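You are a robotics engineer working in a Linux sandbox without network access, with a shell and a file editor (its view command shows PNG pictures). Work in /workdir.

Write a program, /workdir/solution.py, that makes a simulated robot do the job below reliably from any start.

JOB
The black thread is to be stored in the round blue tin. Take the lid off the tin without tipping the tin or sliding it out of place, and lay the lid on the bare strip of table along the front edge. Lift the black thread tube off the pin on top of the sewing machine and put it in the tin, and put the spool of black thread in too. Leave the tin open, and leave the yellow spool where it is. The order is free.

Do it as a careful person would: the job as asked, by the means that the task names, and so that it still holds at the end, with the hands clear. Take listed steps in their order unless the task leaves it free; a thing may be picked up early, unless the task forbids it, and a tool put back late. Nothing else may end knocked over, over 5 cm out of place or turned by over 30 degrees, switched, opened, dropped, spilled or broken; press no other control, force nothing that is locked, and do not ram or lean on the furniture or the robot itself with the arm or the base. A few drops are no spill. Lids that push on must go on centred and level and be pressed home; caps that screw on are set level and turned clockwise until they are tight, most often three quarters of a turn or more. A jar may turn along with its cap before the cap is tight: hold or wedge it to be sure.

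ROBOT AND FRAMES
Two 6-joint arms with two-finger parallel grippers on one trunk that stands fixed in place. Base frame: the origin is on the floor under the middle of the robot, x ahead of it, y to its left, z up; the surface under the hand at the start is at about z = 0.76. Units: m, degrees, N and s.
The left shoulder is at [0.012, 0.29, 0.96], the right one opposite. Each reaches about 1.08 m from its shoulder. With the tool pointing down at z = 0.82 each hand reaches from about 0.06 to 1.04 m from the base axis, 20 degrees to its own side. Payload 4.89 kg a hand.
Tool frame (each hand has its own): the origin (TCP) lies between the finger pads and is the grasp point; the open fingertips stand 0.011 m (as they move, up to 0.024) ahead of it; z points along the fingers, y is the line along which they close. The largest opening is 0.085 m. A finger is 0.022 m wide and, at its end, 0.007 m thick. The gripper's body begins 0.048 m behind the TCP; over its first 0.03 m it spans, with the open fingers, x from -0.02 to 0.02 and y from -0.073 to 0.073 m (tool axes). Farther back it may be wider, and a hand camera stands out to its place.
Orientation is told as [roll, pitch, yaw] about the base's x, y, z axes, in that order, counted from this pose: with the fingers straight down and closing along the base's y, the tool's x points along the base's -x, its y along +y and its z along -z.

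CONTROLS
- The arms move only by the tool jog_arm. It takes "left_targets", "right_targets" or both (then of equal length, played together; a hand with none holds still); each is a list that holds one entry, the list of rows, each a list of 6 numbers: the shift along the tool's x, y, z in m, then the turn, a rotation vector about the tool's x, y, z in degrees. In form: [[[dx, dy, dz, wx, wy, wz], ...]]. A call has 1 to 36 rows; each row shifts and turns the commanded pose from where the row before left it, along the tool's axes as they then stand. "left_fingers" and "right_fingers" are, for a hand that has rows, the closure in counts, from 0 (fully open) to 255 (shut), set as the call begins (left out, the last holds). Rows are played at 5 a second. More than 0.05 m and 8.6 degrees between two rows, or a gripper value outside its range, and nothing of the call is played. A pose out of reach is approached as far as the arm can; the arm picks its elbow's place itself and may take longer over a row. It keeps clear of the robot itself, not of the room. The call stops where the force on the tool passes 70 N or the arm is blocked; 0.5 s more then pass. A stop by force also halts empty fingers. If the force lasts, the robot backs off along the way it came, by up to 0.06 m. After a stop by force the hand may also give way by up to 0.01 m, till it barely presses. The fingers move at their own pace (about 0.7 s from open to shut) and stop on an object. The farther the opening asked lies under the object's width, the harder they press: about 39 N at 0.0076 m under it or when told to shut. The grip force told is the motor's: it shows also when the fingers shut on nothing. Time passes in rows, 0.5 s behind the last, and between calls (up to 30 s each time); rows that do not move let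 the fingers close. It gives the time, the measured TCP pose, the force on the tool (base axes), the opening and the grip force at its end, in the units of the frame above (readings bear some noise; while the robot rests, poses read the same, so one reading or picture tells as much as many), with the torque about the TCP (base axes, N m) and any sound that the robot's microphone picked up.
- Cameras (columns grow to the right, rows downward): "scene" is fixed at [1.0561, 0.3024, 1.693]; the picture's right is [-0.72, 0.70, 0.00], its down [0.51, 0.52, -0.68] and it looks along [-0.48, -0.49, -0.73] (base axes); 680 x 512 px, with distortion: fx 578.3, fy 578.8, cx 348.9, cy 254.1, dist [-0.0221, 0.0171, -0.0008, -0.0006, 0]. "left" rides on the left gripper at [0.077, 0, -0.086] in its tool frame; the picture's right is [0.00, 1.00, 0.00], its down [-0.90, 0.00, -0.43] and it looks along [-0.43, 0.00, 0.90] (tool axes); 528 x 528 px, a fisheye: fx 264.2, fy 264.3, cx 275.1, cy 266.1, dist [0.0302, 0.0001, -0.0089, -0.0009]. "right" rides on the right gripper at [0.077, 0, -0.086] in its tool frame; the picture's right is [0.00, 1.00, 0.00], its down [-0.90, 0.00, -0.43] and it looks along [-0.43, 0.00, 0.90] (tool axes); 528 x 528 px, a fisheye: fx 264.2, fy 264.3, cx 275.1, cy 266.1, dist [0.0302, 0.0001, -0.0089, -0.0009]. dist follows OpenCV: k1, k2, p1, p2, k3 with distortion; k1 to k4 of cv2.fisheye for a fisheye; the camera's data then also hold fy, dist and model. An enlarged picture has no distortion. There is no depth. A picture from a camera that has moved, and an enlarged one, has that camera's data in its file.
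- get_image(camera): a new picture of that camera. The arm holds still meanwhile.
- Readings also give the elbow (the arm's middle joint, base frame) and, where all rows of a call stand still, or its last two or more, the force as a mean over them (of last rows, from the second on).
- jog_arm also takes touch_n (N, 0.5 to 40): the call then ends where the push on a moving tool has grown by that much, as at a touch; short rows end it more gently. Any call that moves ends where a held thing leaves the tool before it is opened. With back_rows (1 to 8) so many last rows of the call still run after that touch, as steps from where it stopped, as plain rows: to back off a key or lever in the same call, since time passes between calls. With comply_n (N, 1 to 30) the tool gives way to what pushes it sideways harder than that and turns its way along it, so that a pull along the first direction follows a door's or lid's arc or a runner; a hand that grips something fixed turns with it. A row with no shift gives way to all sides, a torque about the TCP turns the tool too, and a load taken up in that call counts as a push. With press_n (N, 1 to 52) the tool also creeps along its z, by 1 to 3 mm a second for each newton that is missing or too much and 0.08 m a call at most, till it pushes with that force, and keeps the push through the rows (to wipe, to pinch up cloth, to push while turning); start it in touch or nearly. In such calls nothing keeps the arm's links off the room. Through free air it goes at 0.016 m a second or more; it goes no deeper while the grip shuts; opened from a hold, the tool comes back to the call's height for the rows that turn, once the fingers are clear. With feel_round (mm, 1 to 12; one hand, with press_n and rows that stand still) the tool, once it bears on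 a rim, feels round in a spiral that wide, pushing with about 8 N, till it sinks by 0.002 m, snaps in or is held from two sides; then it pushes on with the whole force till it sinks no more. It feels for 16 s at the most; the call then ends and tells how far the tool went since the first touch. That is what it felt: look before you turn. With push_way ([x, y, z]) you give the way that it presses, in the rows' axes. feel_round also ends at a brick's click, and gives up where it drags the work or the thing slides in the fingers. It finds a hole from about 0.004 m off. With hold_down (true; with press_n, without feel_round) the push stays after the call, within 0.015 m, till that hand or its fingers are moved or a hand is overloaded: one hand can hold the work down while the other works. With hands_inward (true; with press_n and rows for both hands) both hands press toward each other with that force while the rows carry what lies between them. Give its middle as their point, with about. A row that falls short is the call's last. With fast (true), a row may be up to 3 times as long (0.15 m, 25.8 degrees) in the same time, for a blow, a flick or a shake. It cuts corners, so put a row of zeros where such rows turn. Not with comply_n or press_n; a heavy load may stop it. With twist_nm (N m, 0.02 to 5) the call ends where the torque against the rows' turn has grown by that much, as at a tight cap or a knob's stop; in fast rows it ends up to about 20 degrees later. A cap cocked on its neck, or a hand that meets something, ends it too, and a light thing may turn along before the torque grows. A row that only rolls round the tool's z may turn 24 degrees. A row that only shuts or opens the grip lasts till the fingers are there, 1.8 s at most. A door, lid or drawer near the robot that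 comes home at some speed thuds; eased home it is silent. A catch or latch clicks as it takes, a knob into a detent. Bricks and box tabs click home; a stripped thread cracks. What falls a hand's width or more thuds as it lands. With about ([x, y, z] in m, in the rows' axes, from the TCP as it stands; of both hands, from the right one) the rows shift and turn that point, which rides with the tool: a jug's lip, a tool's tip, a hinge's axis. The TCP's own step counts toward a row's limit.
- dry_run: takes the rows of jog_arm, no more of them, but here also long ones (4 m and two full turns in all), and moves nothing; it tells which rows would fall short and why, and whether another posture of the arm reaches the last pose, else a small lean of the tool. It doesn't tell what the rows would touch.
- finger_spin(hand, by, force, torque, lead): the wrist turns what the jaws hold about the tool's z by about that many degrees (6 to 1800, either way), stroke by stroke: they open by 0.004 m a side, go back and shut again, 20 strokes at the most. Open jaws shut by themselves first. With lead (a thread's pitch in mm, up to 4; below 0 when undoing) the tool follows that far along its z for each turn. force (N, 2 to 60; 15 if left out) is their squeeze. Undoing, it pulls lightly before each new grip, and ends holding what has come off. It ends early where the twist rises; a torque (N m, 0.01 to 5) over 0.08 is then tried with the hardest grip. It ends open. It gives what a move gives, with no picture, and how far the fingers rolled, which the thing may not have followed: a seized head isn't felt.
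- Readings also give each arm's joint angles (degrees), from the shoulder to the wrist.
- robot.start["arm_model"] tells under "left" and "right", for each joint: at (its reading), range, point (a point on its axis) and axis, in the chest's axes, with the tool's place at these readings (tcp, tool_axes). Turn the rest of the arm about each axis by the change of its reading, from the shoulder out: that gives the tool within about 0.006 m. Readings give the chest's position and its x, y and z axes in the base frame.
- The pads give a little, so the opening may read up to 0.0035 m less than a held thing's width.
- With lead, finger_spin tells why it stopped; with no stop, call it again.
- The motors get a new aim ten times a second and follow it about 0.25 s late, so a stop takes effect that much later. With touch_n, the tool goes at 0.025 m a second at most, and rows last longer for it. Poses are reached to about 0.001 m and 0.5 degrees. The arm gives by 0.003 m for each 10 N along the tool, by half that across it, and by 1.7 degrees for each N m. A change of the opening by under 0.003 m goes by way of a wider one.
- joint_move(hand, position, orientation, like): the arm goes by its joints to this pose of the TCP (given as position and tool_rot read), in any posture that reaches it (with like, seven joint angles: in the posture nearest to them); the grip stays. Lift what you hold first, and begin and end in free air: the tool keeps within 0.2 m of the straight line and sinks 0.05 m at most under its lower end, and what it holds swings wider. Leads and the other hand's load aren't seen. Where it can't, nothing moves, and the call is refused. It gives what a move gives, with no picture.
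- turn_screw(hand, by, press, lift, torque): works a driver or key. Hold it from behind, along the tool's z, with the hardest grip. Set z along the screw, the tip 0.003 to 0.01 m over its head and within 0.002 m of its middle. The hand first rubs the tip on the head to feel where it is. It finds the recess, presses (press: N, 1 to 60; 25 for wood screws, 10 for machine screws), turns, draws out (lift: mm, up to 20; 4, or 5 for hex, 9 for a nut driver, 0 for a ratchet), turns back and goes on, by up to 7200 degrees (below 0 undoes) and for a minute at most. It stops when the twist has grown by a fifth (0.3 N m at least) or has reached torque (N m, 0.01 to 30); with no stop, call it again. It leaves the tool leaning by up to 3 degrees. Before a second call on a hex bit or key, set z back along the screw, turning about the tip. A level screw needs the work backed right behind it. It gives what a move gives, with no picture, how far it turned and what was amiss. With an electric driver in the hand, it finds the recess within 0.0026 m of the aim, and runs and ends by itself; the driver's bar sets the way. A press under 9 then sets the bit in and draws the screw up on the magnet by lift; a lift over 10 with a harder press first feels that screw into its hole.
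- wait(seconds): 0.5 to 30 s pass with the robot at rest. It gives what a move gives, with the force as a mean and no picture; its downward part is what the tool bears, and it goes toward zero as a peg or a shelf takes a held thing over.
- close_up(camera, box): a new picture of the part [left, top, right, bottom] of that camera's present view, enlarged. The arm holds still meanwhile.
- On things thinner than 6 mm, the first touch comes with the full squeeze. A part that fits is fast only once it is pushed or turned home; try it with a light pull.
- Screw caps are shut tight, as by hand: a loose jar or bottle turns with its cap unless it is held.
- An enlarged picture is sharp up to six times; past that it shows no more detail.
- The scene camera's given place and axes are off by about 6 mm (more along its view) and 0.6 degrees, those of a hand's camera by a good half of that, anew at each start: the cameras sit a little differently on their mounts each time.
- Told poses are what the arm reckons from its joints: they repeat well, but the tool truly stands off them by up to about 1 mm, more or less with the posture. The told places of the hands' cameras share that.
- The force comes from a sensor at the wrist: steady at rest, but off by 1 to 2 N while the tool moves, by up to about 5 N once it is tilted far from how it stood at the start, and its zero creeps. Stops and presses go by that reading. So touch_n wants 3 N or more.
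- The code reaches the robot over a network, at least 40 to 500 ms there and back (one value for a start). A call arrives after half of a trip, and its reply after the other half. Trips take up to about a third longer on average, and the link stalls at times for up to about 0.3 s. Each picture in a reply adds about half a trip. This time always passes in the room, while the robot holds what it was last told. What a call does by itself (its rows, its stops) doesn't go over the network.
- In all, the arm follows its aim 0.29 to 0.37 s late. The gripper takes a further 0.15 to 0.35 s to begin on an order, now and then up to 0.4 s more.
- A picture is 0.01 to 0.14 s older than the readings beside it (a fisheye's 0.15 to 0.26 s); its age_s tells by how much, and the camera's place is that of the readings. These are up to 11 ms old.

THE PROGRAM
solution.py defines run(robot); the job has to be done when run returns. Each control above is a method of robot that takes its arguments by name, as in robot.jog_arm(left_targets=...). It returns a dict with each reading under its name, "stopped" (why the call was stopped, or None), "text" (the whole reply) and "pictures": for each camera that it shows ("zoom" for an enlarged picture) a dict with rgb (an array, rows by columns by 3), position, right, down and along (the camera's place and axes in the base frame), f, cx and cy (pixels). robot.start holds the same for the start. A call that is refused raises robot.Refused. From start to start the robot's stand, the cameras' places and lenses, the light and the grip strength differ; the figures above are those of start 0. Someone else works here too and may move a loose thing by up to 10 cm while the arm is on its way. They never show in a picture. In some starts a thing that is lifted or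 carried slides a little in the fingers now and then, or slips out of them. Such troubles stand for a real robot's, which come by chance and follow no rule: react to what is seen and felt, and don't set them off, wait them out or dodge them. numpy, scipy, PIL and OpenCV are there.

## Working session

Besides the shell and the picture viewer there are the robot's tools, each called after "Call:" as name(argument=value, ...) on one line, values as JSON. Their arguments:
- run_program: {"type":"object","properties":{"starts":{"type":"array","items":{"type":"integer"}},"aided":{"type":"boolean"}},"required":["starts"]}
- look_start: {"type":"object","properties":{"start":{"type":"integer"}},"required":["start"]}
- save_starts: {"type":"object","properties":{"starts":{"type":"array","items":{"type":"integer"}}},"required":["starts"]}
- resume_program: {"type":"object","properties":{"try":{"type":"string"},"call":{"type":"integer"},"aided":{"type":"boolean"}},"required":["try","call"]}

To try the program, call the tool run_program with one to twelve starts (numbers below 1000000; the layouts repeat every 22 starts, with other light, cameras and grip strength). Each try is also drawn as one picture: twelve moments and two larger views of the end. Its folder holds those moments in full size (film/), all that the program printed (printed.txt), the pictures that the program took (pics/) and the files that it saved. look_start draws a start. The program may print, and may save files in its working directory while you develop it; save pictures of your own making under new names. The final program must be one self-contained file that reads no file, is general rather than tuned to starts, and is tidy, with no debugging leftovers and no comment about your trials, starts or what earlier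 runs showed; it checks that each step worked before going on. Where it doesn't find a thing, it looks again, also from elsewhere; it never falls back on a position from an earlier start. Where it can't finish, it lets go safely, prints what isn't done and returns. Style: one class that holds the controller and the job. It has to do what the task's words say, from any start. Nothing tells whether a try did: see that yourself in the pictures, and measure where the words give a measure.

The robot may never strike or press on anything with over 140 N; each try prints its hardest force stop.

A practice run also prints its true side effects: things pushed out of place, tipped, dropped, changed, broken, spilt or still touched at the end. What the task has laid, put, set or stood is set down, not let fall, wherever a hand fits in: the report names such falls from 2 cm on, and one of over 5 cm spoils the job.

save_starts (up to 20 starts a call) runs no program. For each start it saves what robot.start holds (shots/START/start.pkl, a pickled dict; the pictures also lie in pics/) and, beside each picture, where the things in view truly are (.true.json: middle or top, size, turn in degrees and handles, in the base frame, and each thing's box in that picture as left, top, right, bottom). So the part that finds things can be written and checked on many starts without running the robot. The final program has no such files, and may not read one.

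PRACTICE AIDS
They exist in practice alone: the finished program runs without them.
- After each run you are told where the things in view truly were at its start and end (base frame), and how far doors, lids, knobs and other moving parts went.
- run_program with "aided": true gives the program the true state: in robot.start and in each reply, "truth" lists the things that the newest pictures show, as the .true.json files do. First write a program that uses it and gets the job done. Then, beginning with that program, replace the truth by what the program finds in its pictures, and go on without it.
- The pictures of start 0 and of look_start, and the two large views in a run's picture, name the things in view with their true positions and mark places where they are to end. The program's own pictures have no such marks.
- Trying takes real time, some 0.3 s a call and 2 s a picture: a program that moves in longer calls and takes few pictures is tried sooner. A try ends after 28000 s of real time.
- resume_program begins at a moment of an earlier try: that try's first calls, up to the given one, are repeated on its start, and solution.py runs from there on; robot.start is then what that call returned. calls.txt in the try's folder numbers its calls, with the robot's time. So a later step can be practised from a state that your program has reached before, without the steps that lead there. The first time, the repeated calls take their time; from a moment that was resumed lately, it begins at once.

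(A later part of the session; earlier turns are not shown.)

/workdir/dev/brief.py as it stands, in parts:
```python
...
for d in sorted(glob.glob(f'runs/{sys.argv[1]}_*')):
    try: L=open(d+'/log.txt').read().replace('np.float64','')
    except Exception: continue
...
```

Call:
run_program(starts=[208,209,210,211,212,213,214,215], aided=true)

```text
start 208: the program ran to its end; ended at 615 s after 270 calls; force stops 0; side effects: spool black was dropped, not set down; thread spool was let fall 12 cm into its place; picture: runs/012_start208/film.png
truly, at the start (base frame, m): trimmings tin middle [0.455, -0.14, 0.802], turned -90.0 degrees; thread tube middle [0.889, -0.118, 0.965], turned -90.0 degrees; thread spool middle [0.475, 0.11, 0.781], turned -90.0 degrees; lid middle [0.455, -0.14, 0.848], turned -90.0 degrees; thread spool middle [0.435, 0.23, 0.781], turned -90.0 degrees
truly, at the end (base frame, m): trimmings tin middle [0.455, -0.14, 0.802], turned -90.0 degrees; thread tube middle [0.455, -0.175, 0.77], turned -180.0 degrees; thread spool middle [0.471, 0.068, 0.774], turned 175.0 degrees; thread take-up lever middle [0.888, -0.021, 0.94], slid to -0.0002 (shut -0.008, open 0.02); foot pressure knob middle [0.9, -0.037, 0.967], turned to 0.0 degrees (shut 0.0, open 300.0); thread tension dial middle [0.888, -0.02, 0.904], turned to 120.0 degrees (shut 0.0, open 240.0); stitch length lever middle [0.845, -0.253, 0.878], slid to 0.008 (shut 0.0, open 0.045); needle bar middle [0.887, -0.036, 0.847], slid to -0.0002 (shut -0.002, open 0.032); thread spool middle [0.435, 0.23, 0.781], turned -90.0 degrees; pink cloth scrap middle [0.642, -0.358, 0.761], its own corners [[0.588, -0.425, 0.76], [0.69, -0.432, 0.765], [0.697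, -0.292, 0.761], [0.597, -0.285, 0.761]], 100% lying open
truly, parts that move: stitch length lever slides from 0 (shut) to 45 (open) mm: 8 at the start, 8 to 8 on the way, 8 at the end; hand wheel turns from 0 (shut) to 360 (open) degrees: 0 at the start, 0 to 0 on the way, 0 at the end; motor pedal turns from 0 (shut) to 12 (open) degrees: -0 at the start, -0 to -0 on the way, -0 at the end; winder spindle turns from 0 (shut) to 360 (open) degrees: 0 at the start, 0 to 0 on the way, 0 at the end; bobbin winder latch slides from 0 (shut) to 8 (open) mm: 0 at the start, 0 to 0 on the way, 0 at the end; winder tyre turns from 0 (shut) to 360 (open) degrees: 0 at the start, 0 to 0 on the way, 0 at the end; thread take-up lever slides from -8 (shut) to 20 (open) mm: -0.2 at the start, -0.2 to -0.2 on the way, -0.2 at the end; foot pressure knob turns from 0 (shut) to 300 (open) degrees: 0 at the start, 0 to 0 on the way, 0 at the end
Trouble: the thread tube slipped out of the fingers.
Trouble: the black spool slipped out of the fingers.
Trouble: a pose is out of reach.
Trouble: a pose is out of reach.
Trouble: a pose is out of reach.
Trouble: a pose is out of reach.
Trouble: a pose is out of reach.
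Not done: put the black spool in the tin.

start 209: the program ran to its end; ended at 473 s after 248 calls; force stops 0; side effects: tube black was dropped, not set down; thread tube was let fall 22 cm into its place; picture: runs/012_start209/film.png
truly, at the start (base frame, m): trimmings tin middle [0.505, -0.14, 0.802], turned -90.0 degrees; thread tube middle [0.939, -0.118, 0.965], turned -90.0 degrees; thread spool middle [0.525, 0.11, 0.781], turned -90.0 degrees; lid middle [0.505, -0.14, 0.848], turned -90.0 degrees; thread spool middle [0.485, 0.23, 0.781], turned -90.0 degrees
truly, at the end (base frame, m): trimmings tin middle [0.505, -0.14, 0.802], turned -90.0 degrees; thread tube middle [0.901, -0.118, 0.792], turned -90.0 degrees; thread spool middle [0.504, -0.173, 0.785], turned -180.0 degrees; lid middle [0.5, -0.409, 0.777], turned -90.0 degrees; pink cloth scrap middle [0.692, -0.358, 0.761], its own corners [[0.638, -0.425, 0.76], [0.74, -0.432, 0.765], [0.747, -0.292, 0.761], [0.647, -0.285, 0.761]], 100% lying open; stitch length lever middle [0.895, -0.253, 0.878], slid to 0.008 (shut 0.0, open 0.045)
truly, parts that move: stitch length lever slides from 0 (shut) to 45 (open) mm: 8 at the start, 8 to 8 on the way, 8 at the end; motor pedal turns from 0 (shut) to 12 (open) degrees: -0 at the start, -0 to -0 on the way, -0 at the end; hand wheel turns from 0 (shut) to 360 (open) degrees: 0 at the start, 0 to 0 on the way, 0 at the end; winder spindle turns from 0 (shut) to 360 (open) degrees: 0 at the start, 0 to 0 on the way, 0 at the end; bobbin winder latch slides from 0 (shut) to 8 (open) mm: 0 at the start, 0 to 0 on the way, 0 at the end; foot pressure knob turns from 0 (shut) to 300 (open) degrees: 0 at the start, 0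 to 0 on the way, 0 at the end; thread tension dial turns from 0 (shut) to 240 (open) degrees: 120 at the start, 120 to 120 on the way, 120 at the end; needle bar slides from -2 (shut) to 32 (open) mm: -0.2 at the start, -0.2 to -0.2 on the way, -0.2 at the end
Trouble: the thread tube slipped out of the fingers.
Trouble: the hand can't get over the thread tube.
Trouble: the hand can't get over the thread tube.
Trouble: the hand can't get over the thread tube.
Trouble: the hand can't get over the thread tube.
Trouble: the hand can't get over the thread tube.
Not done: put the thread tube in the tin.

start 210: the program ran to its end; ended at 523 s after 289 calls; force stops 0; side effects: tube black was dropped, not set down; thread tube was let fall 24 cm into its place; picture: runs/012_start210/film.png
truly, at the start (base frame, m): trimmings tin middle [0.555, -0.14, 0.802], turned -90.0 degrees; thread tube middle [0.989, -0.118, 0.965], turned -90.0 degrees; thread spool middle [0.575, 0.11, 0.781], turned -90.0 degrees; lid middle [0.555, -0.14, 0.848], turned -90.0 degrees; thread spool middle [0.535, 0.23, 0.781], turned -90.0 degrees
truly, at the end (base frame, m): trimmings tin middle [0.555, -0.141, 0.802], turned -90.0 degrees; thread tube middle [0.824, -0.119, 0.788], turned -63.0 degrees; thread spool middle [0.554, -0.175, 0.785], turned -180.0 degrees; lid middle [0.554, -0.402, 0.777], turned -88.0 degrees; pink cloth scrap middle [0.742, -0.358, 0.761], its own corners [[0.688, -0.425, 0.76], [0.79, -0.432, 0.765], [0.797, -0.292, 0.761], [0.697, -0.285, 0.761]], 100% lying open; stitch length lever middle [0.945, -0.253, 0.878], slid to 0.008 (shut 0.0, open 0.045)
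truly, parts that move: stitch length lever slides from 0 (shut) to 45 (open) mm: 8 at the start, 8 to 8 on the way, 8 at the end; motor pedal turns from 0 (shut) to 12 (open) degrees: -0 at the start, -0 to -0 on the way, -0 at the end; hand wheel turns from 0 (shut) to 360 (open) degrees: 0 at the start, 0 to 0 on the way, 0 at the end; thread take-up lever slides from -8 (shut) to 20 (open) mm: -0.2 at the start, -0.2 to -0.2 on the way, -0.2 at the end; foot pressure knob turns from 0 (shut) to 300 (open) degrees: 0 at the start, 0 to 0 on the way, 0 at the end; thread tension dial turns from 0 (shut) to 240 (open) degrees: 120 at the start, 120 to 120 on the way, 120 at the end; needle bar slides from -2 (shut) to 32 (open) mm: -0.2 at the start, -0.2 to -0.2 on the way, -0.2 at the end; bobbin winder latch slides from 0 (shut) to 8 (open) mm: 0 at the start, 0 to 0 on the way, 0 at the end
Trouble: the thread tube slipped out of the fingers.
Trouble: the thread tube isn't where it was seen.
Trouble: the thread tube is not to be seen.
Trouble: the thread tube isn't where it was seen.
Trouble: the thread tube is not to be seen.
Trouble: the thread tube isn't where it was seen.
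Not done: put the thread tube in the tin.

start 211: the program ran to its end; ended at 458 s after 246 calls; force stops 0; side effects: spool yellow was pushed out of place; picture: runs/012_start211/film.png
truly, at the start (base frame, m): trimmings tin middle [0.455, -0.14, 0.802], turned -90.0 degrees; thread tube middle [0.889, -0.118, 0.965], turned -90.0 degrees; thread spool middle [0.475, 0.11, 0.781], turned -90.0 degrees; lid middle [0.455, -0.14, 0.848], turned -90.0 degrees; thread spool middle [0.435, 0.23, 0.781], turned -90.0 degrees
truly, at the end (base frame, m): trimmings tin middle [0.455, -0.14, 0.802], turned -90.0 degrees; thread tube middle [0.458, -0.172, 0.77], turned -180.0 degrees; thread spool middle [0.487, 0.29, 0.774], turned -116.0 degrees; foot pressure knob middle [0.9, -0.037, 0.967], turned to 0.0 degrees (shut 0.0, open 300.0); thread tension dial middle [0.888, -0.02, 0.904], turned to 120.0 degrees (shut 0.0, open 240.0); stitch length lever middle [0.845, -0.253, 0.878], slid to 0.008 (shut 0.0, open 0.045); needle bar middle [0.887, -0.036, 0.847], slid to -0.0002 (shut -0.002, open 0.032); pink cloth scrap middle [0.642, -0.358, 0.761], its own corners [[0.588, -0.425, 0.76], [0.69, -0.432, 0.765], [0.697, -0.292, 0.761], [0.597, -0.285, 0.761]], 100% lying open; thread spool middle [0.421, 0.247, 0.781], turned -141.0 degrees
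truly, parts that move: stitch length lever slides from 0 (shut) to 45 (open) mm: 8 at the start, 8 to 8 on the way, 8 at the end; motor pedal turns from 0 (shut) to 12 (open) degrees: -0 at the start, -0 to -0 on the way, -0 at the end; hand wheel turns from 0 (shut) to 360 (open) degrees: 0 at the start, 0 to 0 on the way, 0 at the end; winder spindle turns from 0 (shut) to 360 (open) degrees: 0 at the start, 0 to 0 on the way, 0 at the end; bobbin winder latch slides from 0 (shut) to 8 (open) mm: 0 at the start, 0 to 0 on the way, 0 at the end; foot pressure knob turns from 0 (shut) to 300 (open) degrees: 0 at the start, 0 to 0 on the way, 0 at the end; thread tension dial turns from 0 (shut) to 240 (open) degrees: 120 at the start, 120 to 120 on the way, 120 at the end; needle bar slides from -2 (shut) to 32 (open) mm: -0.2 at the start, -0.2 to -0.2 on the way, -0.2 at the end
Trouble: the black spool slipped out of the fingers.
Trouble: the fingers didn't close on the black spool.
Trouble: the fingers didn't close on the black spool.
Trouble: the fingers didn't close on the black spool.
Trouble: the fingers didn't close on the black spool.
Trouble: the fingers didn't close on the black spool.
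Not done: put the black spool in the tin.

start 212: the program ran to its end; ended at 203 s after 104 calls; force stops 0; side effects: spool black was dropped, not set down; thread spool was let fall 13 cm into its place; picture: runs/012_start212/film.png
truly, at the start (base frame, m): trimmings tin middle [0.505, -0.14, 0.802], turned -90.0 degrees; thread tube middle [0.939, -0.118, 0.965], turned -90.0 degrees; thread spool middle [0.525, 0.11, 0.781], turned -90.0 degrees; lid middle [0.505, -0.14, 0.848], turned -90.0 degrees; thread spool middle [0.485, 0.23, 0.781], turned -90.0 degrees
truly, at the end (base frame, m): trimmings tin middle [0.505, -0.139, 0.802], turned -90.0 degrees; thread tube middle [0.504, -0.172, 0.77], turned 180.0 degrees; thread spool middle [0.505, -0.103, 0.785], turned 0.0 degrees; lid middle [0.507, -0.407, 0.777], turned -90.0 degrees; pink cloth scrap middle [0.692, -0.358, 0.761], its own corners [[0.638, -0.425, 0.76], [0.74, -0.432, 0.765], [0.747, -0.292, 0.761], [0.647, -0.285, 0.761]], 100% lying open; stitch length lever middle [0.895, -0.253, 0.878], slid to 0.008 (shut 0.0, open 0.045)
truly, parts that move: motor pedal turns from 0 (shut) to 12 (open) degrees: -0 at the start, -0 to -0 on the way, -0 at the end; stitch length lever slides from 0 (shut) to 45 (open) mm: 8 at the start, 8 to 8 on the way, 8 at the end; hand wheel turns from 0 (shut) to 360 (open) degrees: 0 at the start, 0 to 0 on the way, 0 at the end; winder spindle turns from 0 (shut) to 360 (open) degrees: 0 at the start, 0 to 0 on the way, 0 at the end; thread take-up lever slides from -8 (shut) to 20 (open) mm: -0.2 at the start, -0.2 to -0.2 on the way, -0.2 at the end; foot pressure knob turns from 0 (shut) to 300 (open) degrees: 0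 at the start, 0 to 0 on the way, 0 at the end; thread tension dial turns from 0 (shut) to 240 (open) degrees: 120 at the start, 120 to 120 on the way, 120 at the end; needle bar slides from -2 (shut) to 32 (open) mm: -0.2 at the start, -0.2 to -0.2 on the way, -0.2 at the end
Trouble: the black spool slipped out of the fingers.
Done: the lid lies on the front strip, and the tube and the black spool are in the open tin.

start 213: the program ran to its end; ended at 188 s after 104 calls; force stops 0; side effects: tube black was dropped, not set down; thread tube was let fall 14 cm into its place; picture: runs/012_start213/film.png
truly, at the start (base frame, m): trimmings tin middle [0.555, -0.14, 0.802], turned -90.0 degrees; thread tube middle [0.989, -0.118, 0.965], turned -90.0 degrees; thread spool middle [0.575, 0.11, 0.781], turned -90.0 degrees; lid middle [0.555, -0.14, 0.848], turned -90.0 degrees; thread spool middle [0.535, 0.23, 0.781], turned -90.0 degrees
truly, at the end (base frame, m): trimmings tin middle [0.555, -0.14, 0.802], turned -90.0 degrees; thread tube middle [0.559, -0.167, 0.77], turned 179.0 degrees; thread spool middle [0.554, -0.106, 0.785], turned 0.0 degrees; lid middle [0.555, -0.405, 0.777], turned -90.0 degrees; pink cloth scrap middle [0.742, -0.358, 0.761], its own corners [[0.688, -0.426, 0.76], [0.789, -0.432, 0.765], [0.797, -0.293, 0.761], [0.697, -0.285, 0.761]], 100% lying open; stitch length lever middle [0.945, -0.254, 0.878], slid to 0.008 (shut 0.0, open 0.045)
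truly, parts that move: stitch length lever slides from 0 (shut) to 45 (open) mm: 8 at the start, 8 to 8 on the way, 8 at the end; motor pedal turns from 0 (shut) to 12 (open) degrees: -0 at the start, -0 to -0 on the way, -0 at the end; hand wheel turns from 0 (shut) to 360 (open) degrees: 0 at the start, 0 to 0 on the way, 0 at the end; winder spindle turns from 0 (shut) to 360 (open) degrees: 0 at the start, 0 to 0 on the way, 0 at the end; bobbin winder latch slides from 0 (shut) to 8 (open) mm: 0 at the start, 0 to 0 on the way, 0 at the end; foot pressure knob turns from 0 (shut) to 300 (open) degrees: 0 at the start, 0 to 0 on the way, 0 at the end; thread tension dial turns from 0 (shut) to 240 (open) degrees: 120 at the start, 120 to 120 on the way, 120 at the end; needle bar slides from -2 (shut) to 32 (open) mm: -0.2 at the start, -0.2 to -0.2 on the way, -0.2 at the end
Trouble: the thread tube slipped out of the fingers.
Done: the lid lies on the front strip, and the tube and the black spool are in the open tin.

start 214: the program ran to its end; ended at 192 s after 106 calls; force stops 0; side effects: spool black was dropped, not set down; thread spool was let fall 7 cm into its place; picture: runs/012_start214/film.png
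truly, at the start (base frame, m): trimmings tin middle [0.455, -0.14, 0.802], turned -90.0 degrees; thread tube middle [0.889, -0.118, 0.965], turned -90.0 degrees; thread spool middle [0.475, 0.11, 0.781], turned -90.0 degrees; lid middle [0.455, -0.14, 0.848], turned -90.0 degrees
truly, at the end (base frame, m): trimmings tin middle [0.455, -0.14, 0.802], turned -90.0 degrees; thread tube middle [0.453, -0.172, 0.77], turned 180.0 degrees; thread spool middle [0.456, -0.105, 0.785], turned 0.0 degrees; lid middle [0.453, -0.408, 0.777], turned -90.0 degrees; pink cloth scrap middle [0.642, -0.358, 0.761], its own corners [[0.588, -0.426, 0.76], [0.689, -0.432, 0.765], [0.697, -0.293, 0.761], [0.597, -0.285, 0.761]], 100% lying open; stitch length lever middle [0.845, -0.254, 0.878], slid to 0.008 (shut 0.0, open 0.045)
truly, parts that move: stitch length lever slides from 0 (shut) to 45 (open) mm: 8 at the start, 8 to 8 on the way, 8 at the end; hand wheel turns from 0 (shut) to 360 (open) degrees: 0 at the start, 0 to 0 on the way, 0 at the end; motor pedal turns from 0 (shut) to 12 (open) degrees: -0 at the start, -0 to -0 on the way, -0 at the end; winder spindle turns from 0 (shut) to 360 (open) degrees: 0 at the start, 0 to 0 on the way, 0 at the end; bobbin winder latch slides from 0 (shut) to 8 (open) mm: 0 at the start, 0 to 0 on the way, 0 at the end; winder tyre turns from 0 (shut) to 360 (open) degrees: 0 at the start, 0 to 0 on the way, 0 at the end; foot pressure knob turns from 0 (shut) to 300 (open) degrees: 0 at the start, 0 to 0 on the way, 0 at the end; thread take-up lever slides from -8 (shut) to 20 (open) mm: -0.2 at the start, -0.2 to -0.2 on the way, -0.2 at the end
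Trouble: the black spool slipped out of the fingers.
Done: the lid lies on the front strip, and the tube and the black spool are in the open tin.

start 215: the program ran to its end; ended at 252 s after 139 calls; force stops 0; side effects: none; picture: runs/012_start215/film.png
truly, at the start (base frame, m): trimmings tin middle [0.505, -0.14, 0.802], turned -90.0 degrees; thread tube middle [0.939, -0.118, 0.965], turned -90.0 degrees; thread spool middle [0.525, 0.11, 0.781], turned -90.0 degrees; lid middle [0.505, -0.14, 0.848], turned -90.0 degrees; pink cloth scrap middle [0.692, -0.358, 0.761], its own corners [[0.638, -0.426, 0.76], [0.739, -0.432, 0.765], [0.747, -0.293, 0.761], [0.647, -0.285, 0.761]], 100% lying open; stitch length lever middle [0.895, -0.254, 0.878], slid to 0.008 (shut 0.0, open 0.045); hand wheel middle [0.938, -0.327, 0.91], turned to 0.0 degrees (shut 0.0, open 360.0)
truly, at the end (base frame, m): trimmings tin middle [0.505, -0.14, 0.802], turned -90.0 degrees; thread tube middle [0.506, -0.177, 0.77], turned 180.0 degrees; thread spool middle [0.507, -0.106, 0.785], turned -9.0 degrees; lid middle [0.503, -0.404, 0.777], turned -90.0 degrees; pink cloth scrap middle [0.692, -0.358, 0.761], its own corners [[0.638, -0.426, 0.76], [0.739, -0.432, 0.765], [0.747, -0.293, 0.761], [0.647, -0.285, 0.761]], 100% lying open; stitch length lever middle [0.895, -0.254, 0.878], slid to 0.008 (shut 0.0, open 0.045)
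truly, parts that move: stitch length lever slides from 0 (shut) to 45 (open) mm: 8 at the start, 8 to 8 on the way, 8 at the end; hand wheel turns from 0 (shut) to 360 (open) degrees: 0 at the start, 0 to 0 on the way, 0 at the end; motor pedal turns from 0 (shut) to 12 (open) degrees: -0 at the start, -0 to -0 on the way, -0 at the end; winder spindle turns from 0 (shut) to 360 (open) degrees: 0 at the start, 0 to 0 on the way, 0 at the end; bobbin winder latch slides from 0 (shut) to 8 (open) mm: 0 at the start, 0 to 0 on the way, 0 at the end; winder tyre turns from 0 (shut) to 360 (open) degrees: 0 at the start, 0 to 0 on the way, 0 at the end; foot pressure knob turns from 0 (shut) to 300 (open) degrees: 0 at the start, 0 to 0 on the way, 0 at the end; thread take-up lever slides from -8 (shut) to 20 (open) mm: -0.2 at the start, -0.2 to -0.2 on the way, -0.2 at the end
Trouble: the thread tube slipped out of the fingers.
Done: the lid lies on the front strip, and the tube and the black spool are in the open tin.
```

```bash
cd /workdir && L() { sed 's/np.float64//g' runs/012_start$1/log.txt; }; echo 208; L 208 | grep -n "Trouble\|DROP" | head; L 208 | awk '/== take_from_pin/{f=1} f{print; n++} n>26{exit}' | cut -c1-190; echo ...; L 208 | awk '/DROP/{f=1} f{print; n++} n>60{exit}' | cut -c1-190 | tail -32
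```

```text
208
98:PRINT Trouble: the thread tube slipped out of the fingers.
211:DROP at [0.4738, 0.1094, 0.9178] [0.0, 0.0, 0.0]
213:PRINT Trouble: the black spool slipped out of the fingers.
263:PRINT Trouble: a pose is out of reach.
313:PRINT Trouble: a pose is out of reach.
407:PRINT Trouble: a pose is out of reach.
457:PRINT Trouble: a pose is out of reach.
506:PRINT Trouble: a pose is out of reach.
== take_from_pin [[0.8867, -0.1182, 0.963]]
  #47 t=100.2 jog_ [0.7941, -0.119, 1.0708] [0.4, -75.2, -0.5] F=[0.3, 0.2, -0.7] o=0.0501   
  #48 t=102.7 jog_ [0.8307, -0.1181, 0.9846] [0.4, -75.2, -0.5] F=[0.2, 0.9, -0.5] o=0.0501   
  #49 t=106.3 jog_ [0.8796, -0.1178, 0.9708] [0.7, -74.8, -0.6] F=[0.1, 0.4, -1.2] o=0.0501 touch  
  #50 t=108.4 jog_ [0.8795, -0.1178, 0.9707] [0.8, -74.8, -0.6] F=[0.2, 0.6, -1.4] o=0.0123   
  #51 t=111.5 jog_ [0.8795, -0.118, 1.0356] [-1.0, -74.8, 1.1] F=[0.4, 0.6, -1.5] o=0.0123   
  #52 t=114.0 jog_ [0.7292, -0.1176, 1.0348] [0.9, -75.1, -1.0] F=[1.0, 0.7, -1.2] o=0.0123   
== take_from_pin -> None
== set_in_tin ['thread tube']
  #53 t=117.0 jog_ [0.6425, -0.1365, 0.9972] [22.6, -50.4, -45.5] F=[1.3, 0.2, -0.5] o=0.0  : thud
stopped in ro STOP stopped in row 11 (right hand): the held thing left the tool; the commanded pose is now the measured one
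PRINT Trouble: the thread tube slipped out of the fingers.
== let_go []
  #54 t=118.7 jog_ [0.6431, -0.1357, 0.9987] [22.9, -51.3, -45.2] F=[0.1, 0.7, -0.6] o=0.0   
  #55 t=121.2 jog_ [0.6432, -0.1359, 1.0686] [22.9, -51.3, -45.1] F=[0.3, 0.1, -1.2] o=0.0   
== let_go -> None
== is_stored ['thread tube']
== find_tin []
  #56 t=125.1 jog_ [0.5312, -0.1405, 1.0339] [-0.2, 0.2, 0.0] F=[0.2, 0.0, 0.9] o=0.0   
  #57 pic [('s tin', [0.455, -0.14, 0.802], 0), (' tube', [0.67, -0.08, 0.766], 90), ('spool', [0.475, 0.11, 0.781], 0), ('lid', [0.453, -0.407, 0.777], 0)]
      spot_tin [] -> [0.456, -0.14, 0.845]  0.0s
      fit_rim [] -> [[0.4549, -0.1404, 0.845], [0.0, 0.0, 1.0]]  0.0s
== find_tin -> None
  #58 t=128.2 jog_ [0.4574, -0.1393, 0.9203] [0.3, 0.1, 0.0] F=[0.3, -0.3, 0.6] o=0.0   
  #59 pic [('s tin', [0.455, -0.14, 0.802], 0), (' tube', [0.67, -0.08, 0.766], 90), ('spool', [0.475, 0.11, 0.781], 0), ('lid', [0.453, -0.407, 0.777], 0), ('spool', [0.435, 0.23, 0.781], 0
      spot_resting ['thread tube'] -> None  0.0s
  #60 t=131.2 jog_ [0.5317, -0.2166, 0.9205] [-0.2, -0.1, 0.0] F=[-0.5, 0.5, -0.1] o=0.0   
...
  #125 pic [('s tin', [0.455, -0.14, 0.802], 0), (' tube', [0.455, -0.175, 0.77], 90), ('spool', [0.471, 0.068, 0.774], 90), ('lid', [0.453, -0.407, 0.777], 0)]
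      spot_tin [] -> [0.456, -0.14, 0.845]  0.0s
      fit_rim [] -> [[0.4545, -0.1399, 0.845], [0.0, 0.0, 1.0]]  0.0s
== find_tin -> None
== take_from_table ['black spool']
== find_on_table ['black spool']
  #126 t=288.4 jog_ [0.5507, 0.1097, 1.0335] [0.0, 0.0, -0.1] F=[0.4, -0.3, 0.1] o=0.0   
  #127 pic [('s tin', [0.455, -0.14, 0.802], 0), (' tube', [0.455, -0.175, 0.77], 90), ('spool', [0.471, 0.068, 0.774], 90), ('spool', [0.435, 0.23, 0.781], 0)]
      spot_resting ['black spool'] -> [[0.4719, 0.0681, 0.774], [0.0933, 0.9956, 0.0]] best ((0.83), [0.472, 0.068, 0.774], 0) other [((0.26), [0.613, 0.416, 0.774], 0)] 0.3s
== find_on_table -> [[0.4719, 0.0681, 0.774], [0.0933, 0.9956, 0.0]]
      choose_grip ['black spool'] -> [[0.4719, 0.0681, 0.7855], '<(3, 3)>', 0.028]  0.0s
  #128 t=291.3 jog_ [0.5508, 0.1096, 1.0336] [0.1, 0.0, -0.1] F=[0.3, -0.3, 0.3] o=0.0528   
  #129 t=296.3 jog_ [0.3519, 0.0671, 0.9211] [-0.4, -0.1, -95.1] F=[0.4, 0.0, 0.4] o=0.0528   
  #130 t=303.6 jog_ [0.4734, 0.068, 0.9204] [0.0, -0.3, -95.6] F=[-0.3, 0.0, 0.2] o=0.0528 touch  
  #131 t=308.7 jog_ [0.4717, 0.0681, 0.8404] [0.1, -0.3, -95.6] F=[0.0, 0.5, 0.4] o=0.0528 touch  
  #132 pic [('s tin', [0.455, -0.14, 0.802], 0), (' tube', [0.455, -0.175, 0.77], 90), ('spool', [0.471, 0.068, 0.774], 90), ('spool', [0.435, 0.23, 0.781], 0)]
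      spot_resting ['black spool'] -> [[0.4711, 0.0697, 0.774], [0.08, 0.9968, 0.0]] best ((0.94), [0.471, 0.07, 0.774], 0) other [] 0.2s
      spot_yellow [] -> None  0.0s
      choose_grip ['black spool'] -> [[0.4711, 0.0697, 0.7855], '<(3, 3)>', 0.028]  0.0s
  #133 t=311.9 jog_ [0.4715, 0.0678, 0.9201] [0.2, -0.1, -95.1] F=[0.3, 0.1, 0.1] o=0.0528   
  #134 t=313.2 jog_ [0.4715, 0.0678, 0.92] [0.2, -0.1, -95.1] F=[0.0, -0.4, -0.1] o=0.0528   
  #135 t=316.7 jog_ [0.4444, 0.0667, 0.92] [0.2, -0.1, -136.2] F=[0.4, 0.0, 0.4] o=0.0528   
  #136 t=318.0 jog_ [0.4445, 0.0667, 0.9199] [0.2, -0.1, -136.1] F=[0.6, 0.3, 0.2] o=0.0528   
PRINT Trouble: a pose is out of reach.
== let_go []
  #137 t=319.6 jog_ [0.4445, 0.0666, 0.9199] [0.2, -0.1, -136.1] F=[0.4, 0.0, 0.0] o=0.0528   
  #138 t=322.1 jog_ [0.4446, 0.0669, 0.99] [-0.2, -0.1, -136.1] F=[0.1, -0.4, -0.6] o=0.0528   
== let_go -> None
== is_stored ['black spool']
== find_tin []
  #139 t=328.8 jog_ [0.5309, -0.1406, 1.0338] [0.1, -0.1, -0.3] F=[0.1, 0.7, 0.3] o=0.0528   
  #140 pic [('s tin', [0.455, -0.14, 0.802], 0), (' tube', [0.455, -0.175, 0.77], 90), ('spool', [0.471, 0.068, 0.774], 90), ('lid', [0.453, -0.407, 0.777], 0)]
```

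```bash
cd /workdir && L() { sed 's/np.float64//g' runs/012_start$1/log.txt; }; echo 211; L 211 | awk '/DROP/{f=1} f{print; n++} n>62{exit}' | cut -c1-200 | sed -n '1,3p;28,70p'
```

```text
211
DROP at [0.4723, 0.0841, 0.9206] [0.2, 0.3, 10.7]
  #79 t=159.9 jog_ [0.4723, 0.0841, 0.9206] [0.2, 0.3, 10.7] F=[0.1, -0.6, 0.3] o=0.0   
PRINT Trouble: the black spool slipped out of the fingers.
== find_tin []
  #92 t=178.0 jog_ [0.5323, -0.1398, 1.0345] [-0.3, 0.1, 0.0] F=[-0.4, 0.1, -0.2] o=0.0   
  #93 pic [('s tin', [0.455, -0.14, 0.802], 0), (' tube', [0.458, -0.172, 0.77], 90), ('spool', [0.488, 0.292, 0.774], 90), ('lid', [0.454, -0.405, 0.777], 0)]
      spot_tin [] -> [0.456, -0.14, 0.845]  0.0s
      fit_rim [] -> [[0.4551, -0.1404, 0.845], [0.0, 0.0, 1.0]]  0.0s
== find_tin -> None
== take_from_table ['black spool']
== find_on_table ['black spool']
  #94 t=181.0 jog_ [0.5497, 0.0842, 1.034] [0.2, 0.0, 0.0] F=[0.1, -0.3, 0.2] o=0.0   
  #95 pic [('s tin', [0.455, -0.14, 0.802], 0), (' tube', [0.458, -0.172, 0.77], 90), ('spool', [0.488, 0.292, 0.774], 90), ('spool', [0.421, 0.247, 0.781], 0)]
      spot_resting ['black spool'] -> [[0.4863, 0.2902, 0.774], [-0.9091, 0.4165, 0.0]] best ((0.82), [0.486, 0.29, 0.774], 0) other [] 0.2s
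== find_on_table -> [[0.4863, 0.2902, 0.774], [-0.9091, 0.4165, 0.0]]
      choose_grip ['black spool'] -> [[0.4863, 0.2902, 0.7855], '<(3, 3)>', 0.028]  0.0s
  #96 t=182.9 jog_ [0.5498, 0.084, 1.0341] [0.2, 0.0, -0.1] F=[0.3, -0.3, -0.3] o=0.0517   
  #97 t=186.3 jog_ [0.366, 0.2898, 0.9201] [0.0, 0.1, -24.5] F=[-0.2, -0.3, -0.1] o=0.0517   
  #98 t=193.3 jog_ [0.4855, 0.2896, 0.9198] [0.0, 0.1, -24.5] F=[-0.4, 0.0, -0.1] o=0.0517 touch  
  #99 t=198.0 jog_ [0.4856, 0.2898, 0.8402] [0.0, 0.1, -24.5] F=[0.0, -0.3, 0.2] o=0.0517 touch  
  #100 pic [('s tin', [0.455, -0.14, 0.802], 0), (' tube', [0.458, -0.172, 0.77], 90), ('spool', [0.488, 0.292, 0.774], 90), ('spool', [0.421, 0.247, 0.781], 0)]
      spot_resting ['black spool'] -> [[0.486, 0.2919, 0.774], [-0.8967, 0.4425, 0.0]] best ((0.95), [0.486, 0.292, 0.774], 0) other [] 0.2s
      spot_yellow [] -> [0.42, 0.256]  0.0s
      choose_grip ['black spool'] -> [[0.486, 0.2919, 0.7855], '<(3, 3)>', 0.028]  0.0s
  #101 t=199.4 jog_ [0.4856, 0.2897, 0.8403] [0.0, 0.1, -24.5] F=[-0.2, -0.6, 0.2] o=0.0517   
  #102 t=200.6 jog_ [0.4861, 0.2918, 0.835] [0.0, 0.1, -26.7] F=[-0.1, -0.4, 0.0] o=0.0517   
  #103 t=203.9 jog_ [0.486, 0.2916, 0.7864] [-0.1, 0.1, -26.2] F=[-0.2, -0.2, 0.5] o=0.0517 touch  
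  #104 t=205.7 jog_ [0.4858, 0.2918, 0.7861] [-0.2, -0.3, -26.2] F=[0.2, -0.3, 0.1] o=0.0163   
  #105 t=207.3 jog_ [0.4858, 0.2919, 0.7861] [-0.2, -0.3, -26.2] F=[-0.4, -0.3, 0.0] o=0.052   
PRINT Trouble: the fingers didn't close on the black spool.
== let_go []
  #106 t=208.6 jog_ [0.4858, 0.2919, 0.7861] [-0.2, -0.3, -26.2] F=[-0.3, -0.4, 0.1] o=0.052   
  #107 t=211.8 jog_ [0.486, 0.292, 0.9202] [-0.2, -0.3, -26.2] F=[0.1, 0.1, -0.7] o=0.052   
== let_go -> None
== is_stored ['black spool']
== find_tin []
  #108 t=216.4 jog_ [0.5321, -0.141, 1.0326] [-0.1, -0.1, 0.1] F=[-0.3, 0.5, -0.3] o=0.052   
  #109 pic [('s tin', [0.455, -0.14, 0.802], 0), (' tube', [0.458, -0.172, 0.77], 90), ('spool', [0.488, 0.292, 0.774], 90), ('lid', [0.454, -0.405, 0.777], 0)]
      spot_tin [] -> [0.456, -0.14, 0.845]  0.0s
```

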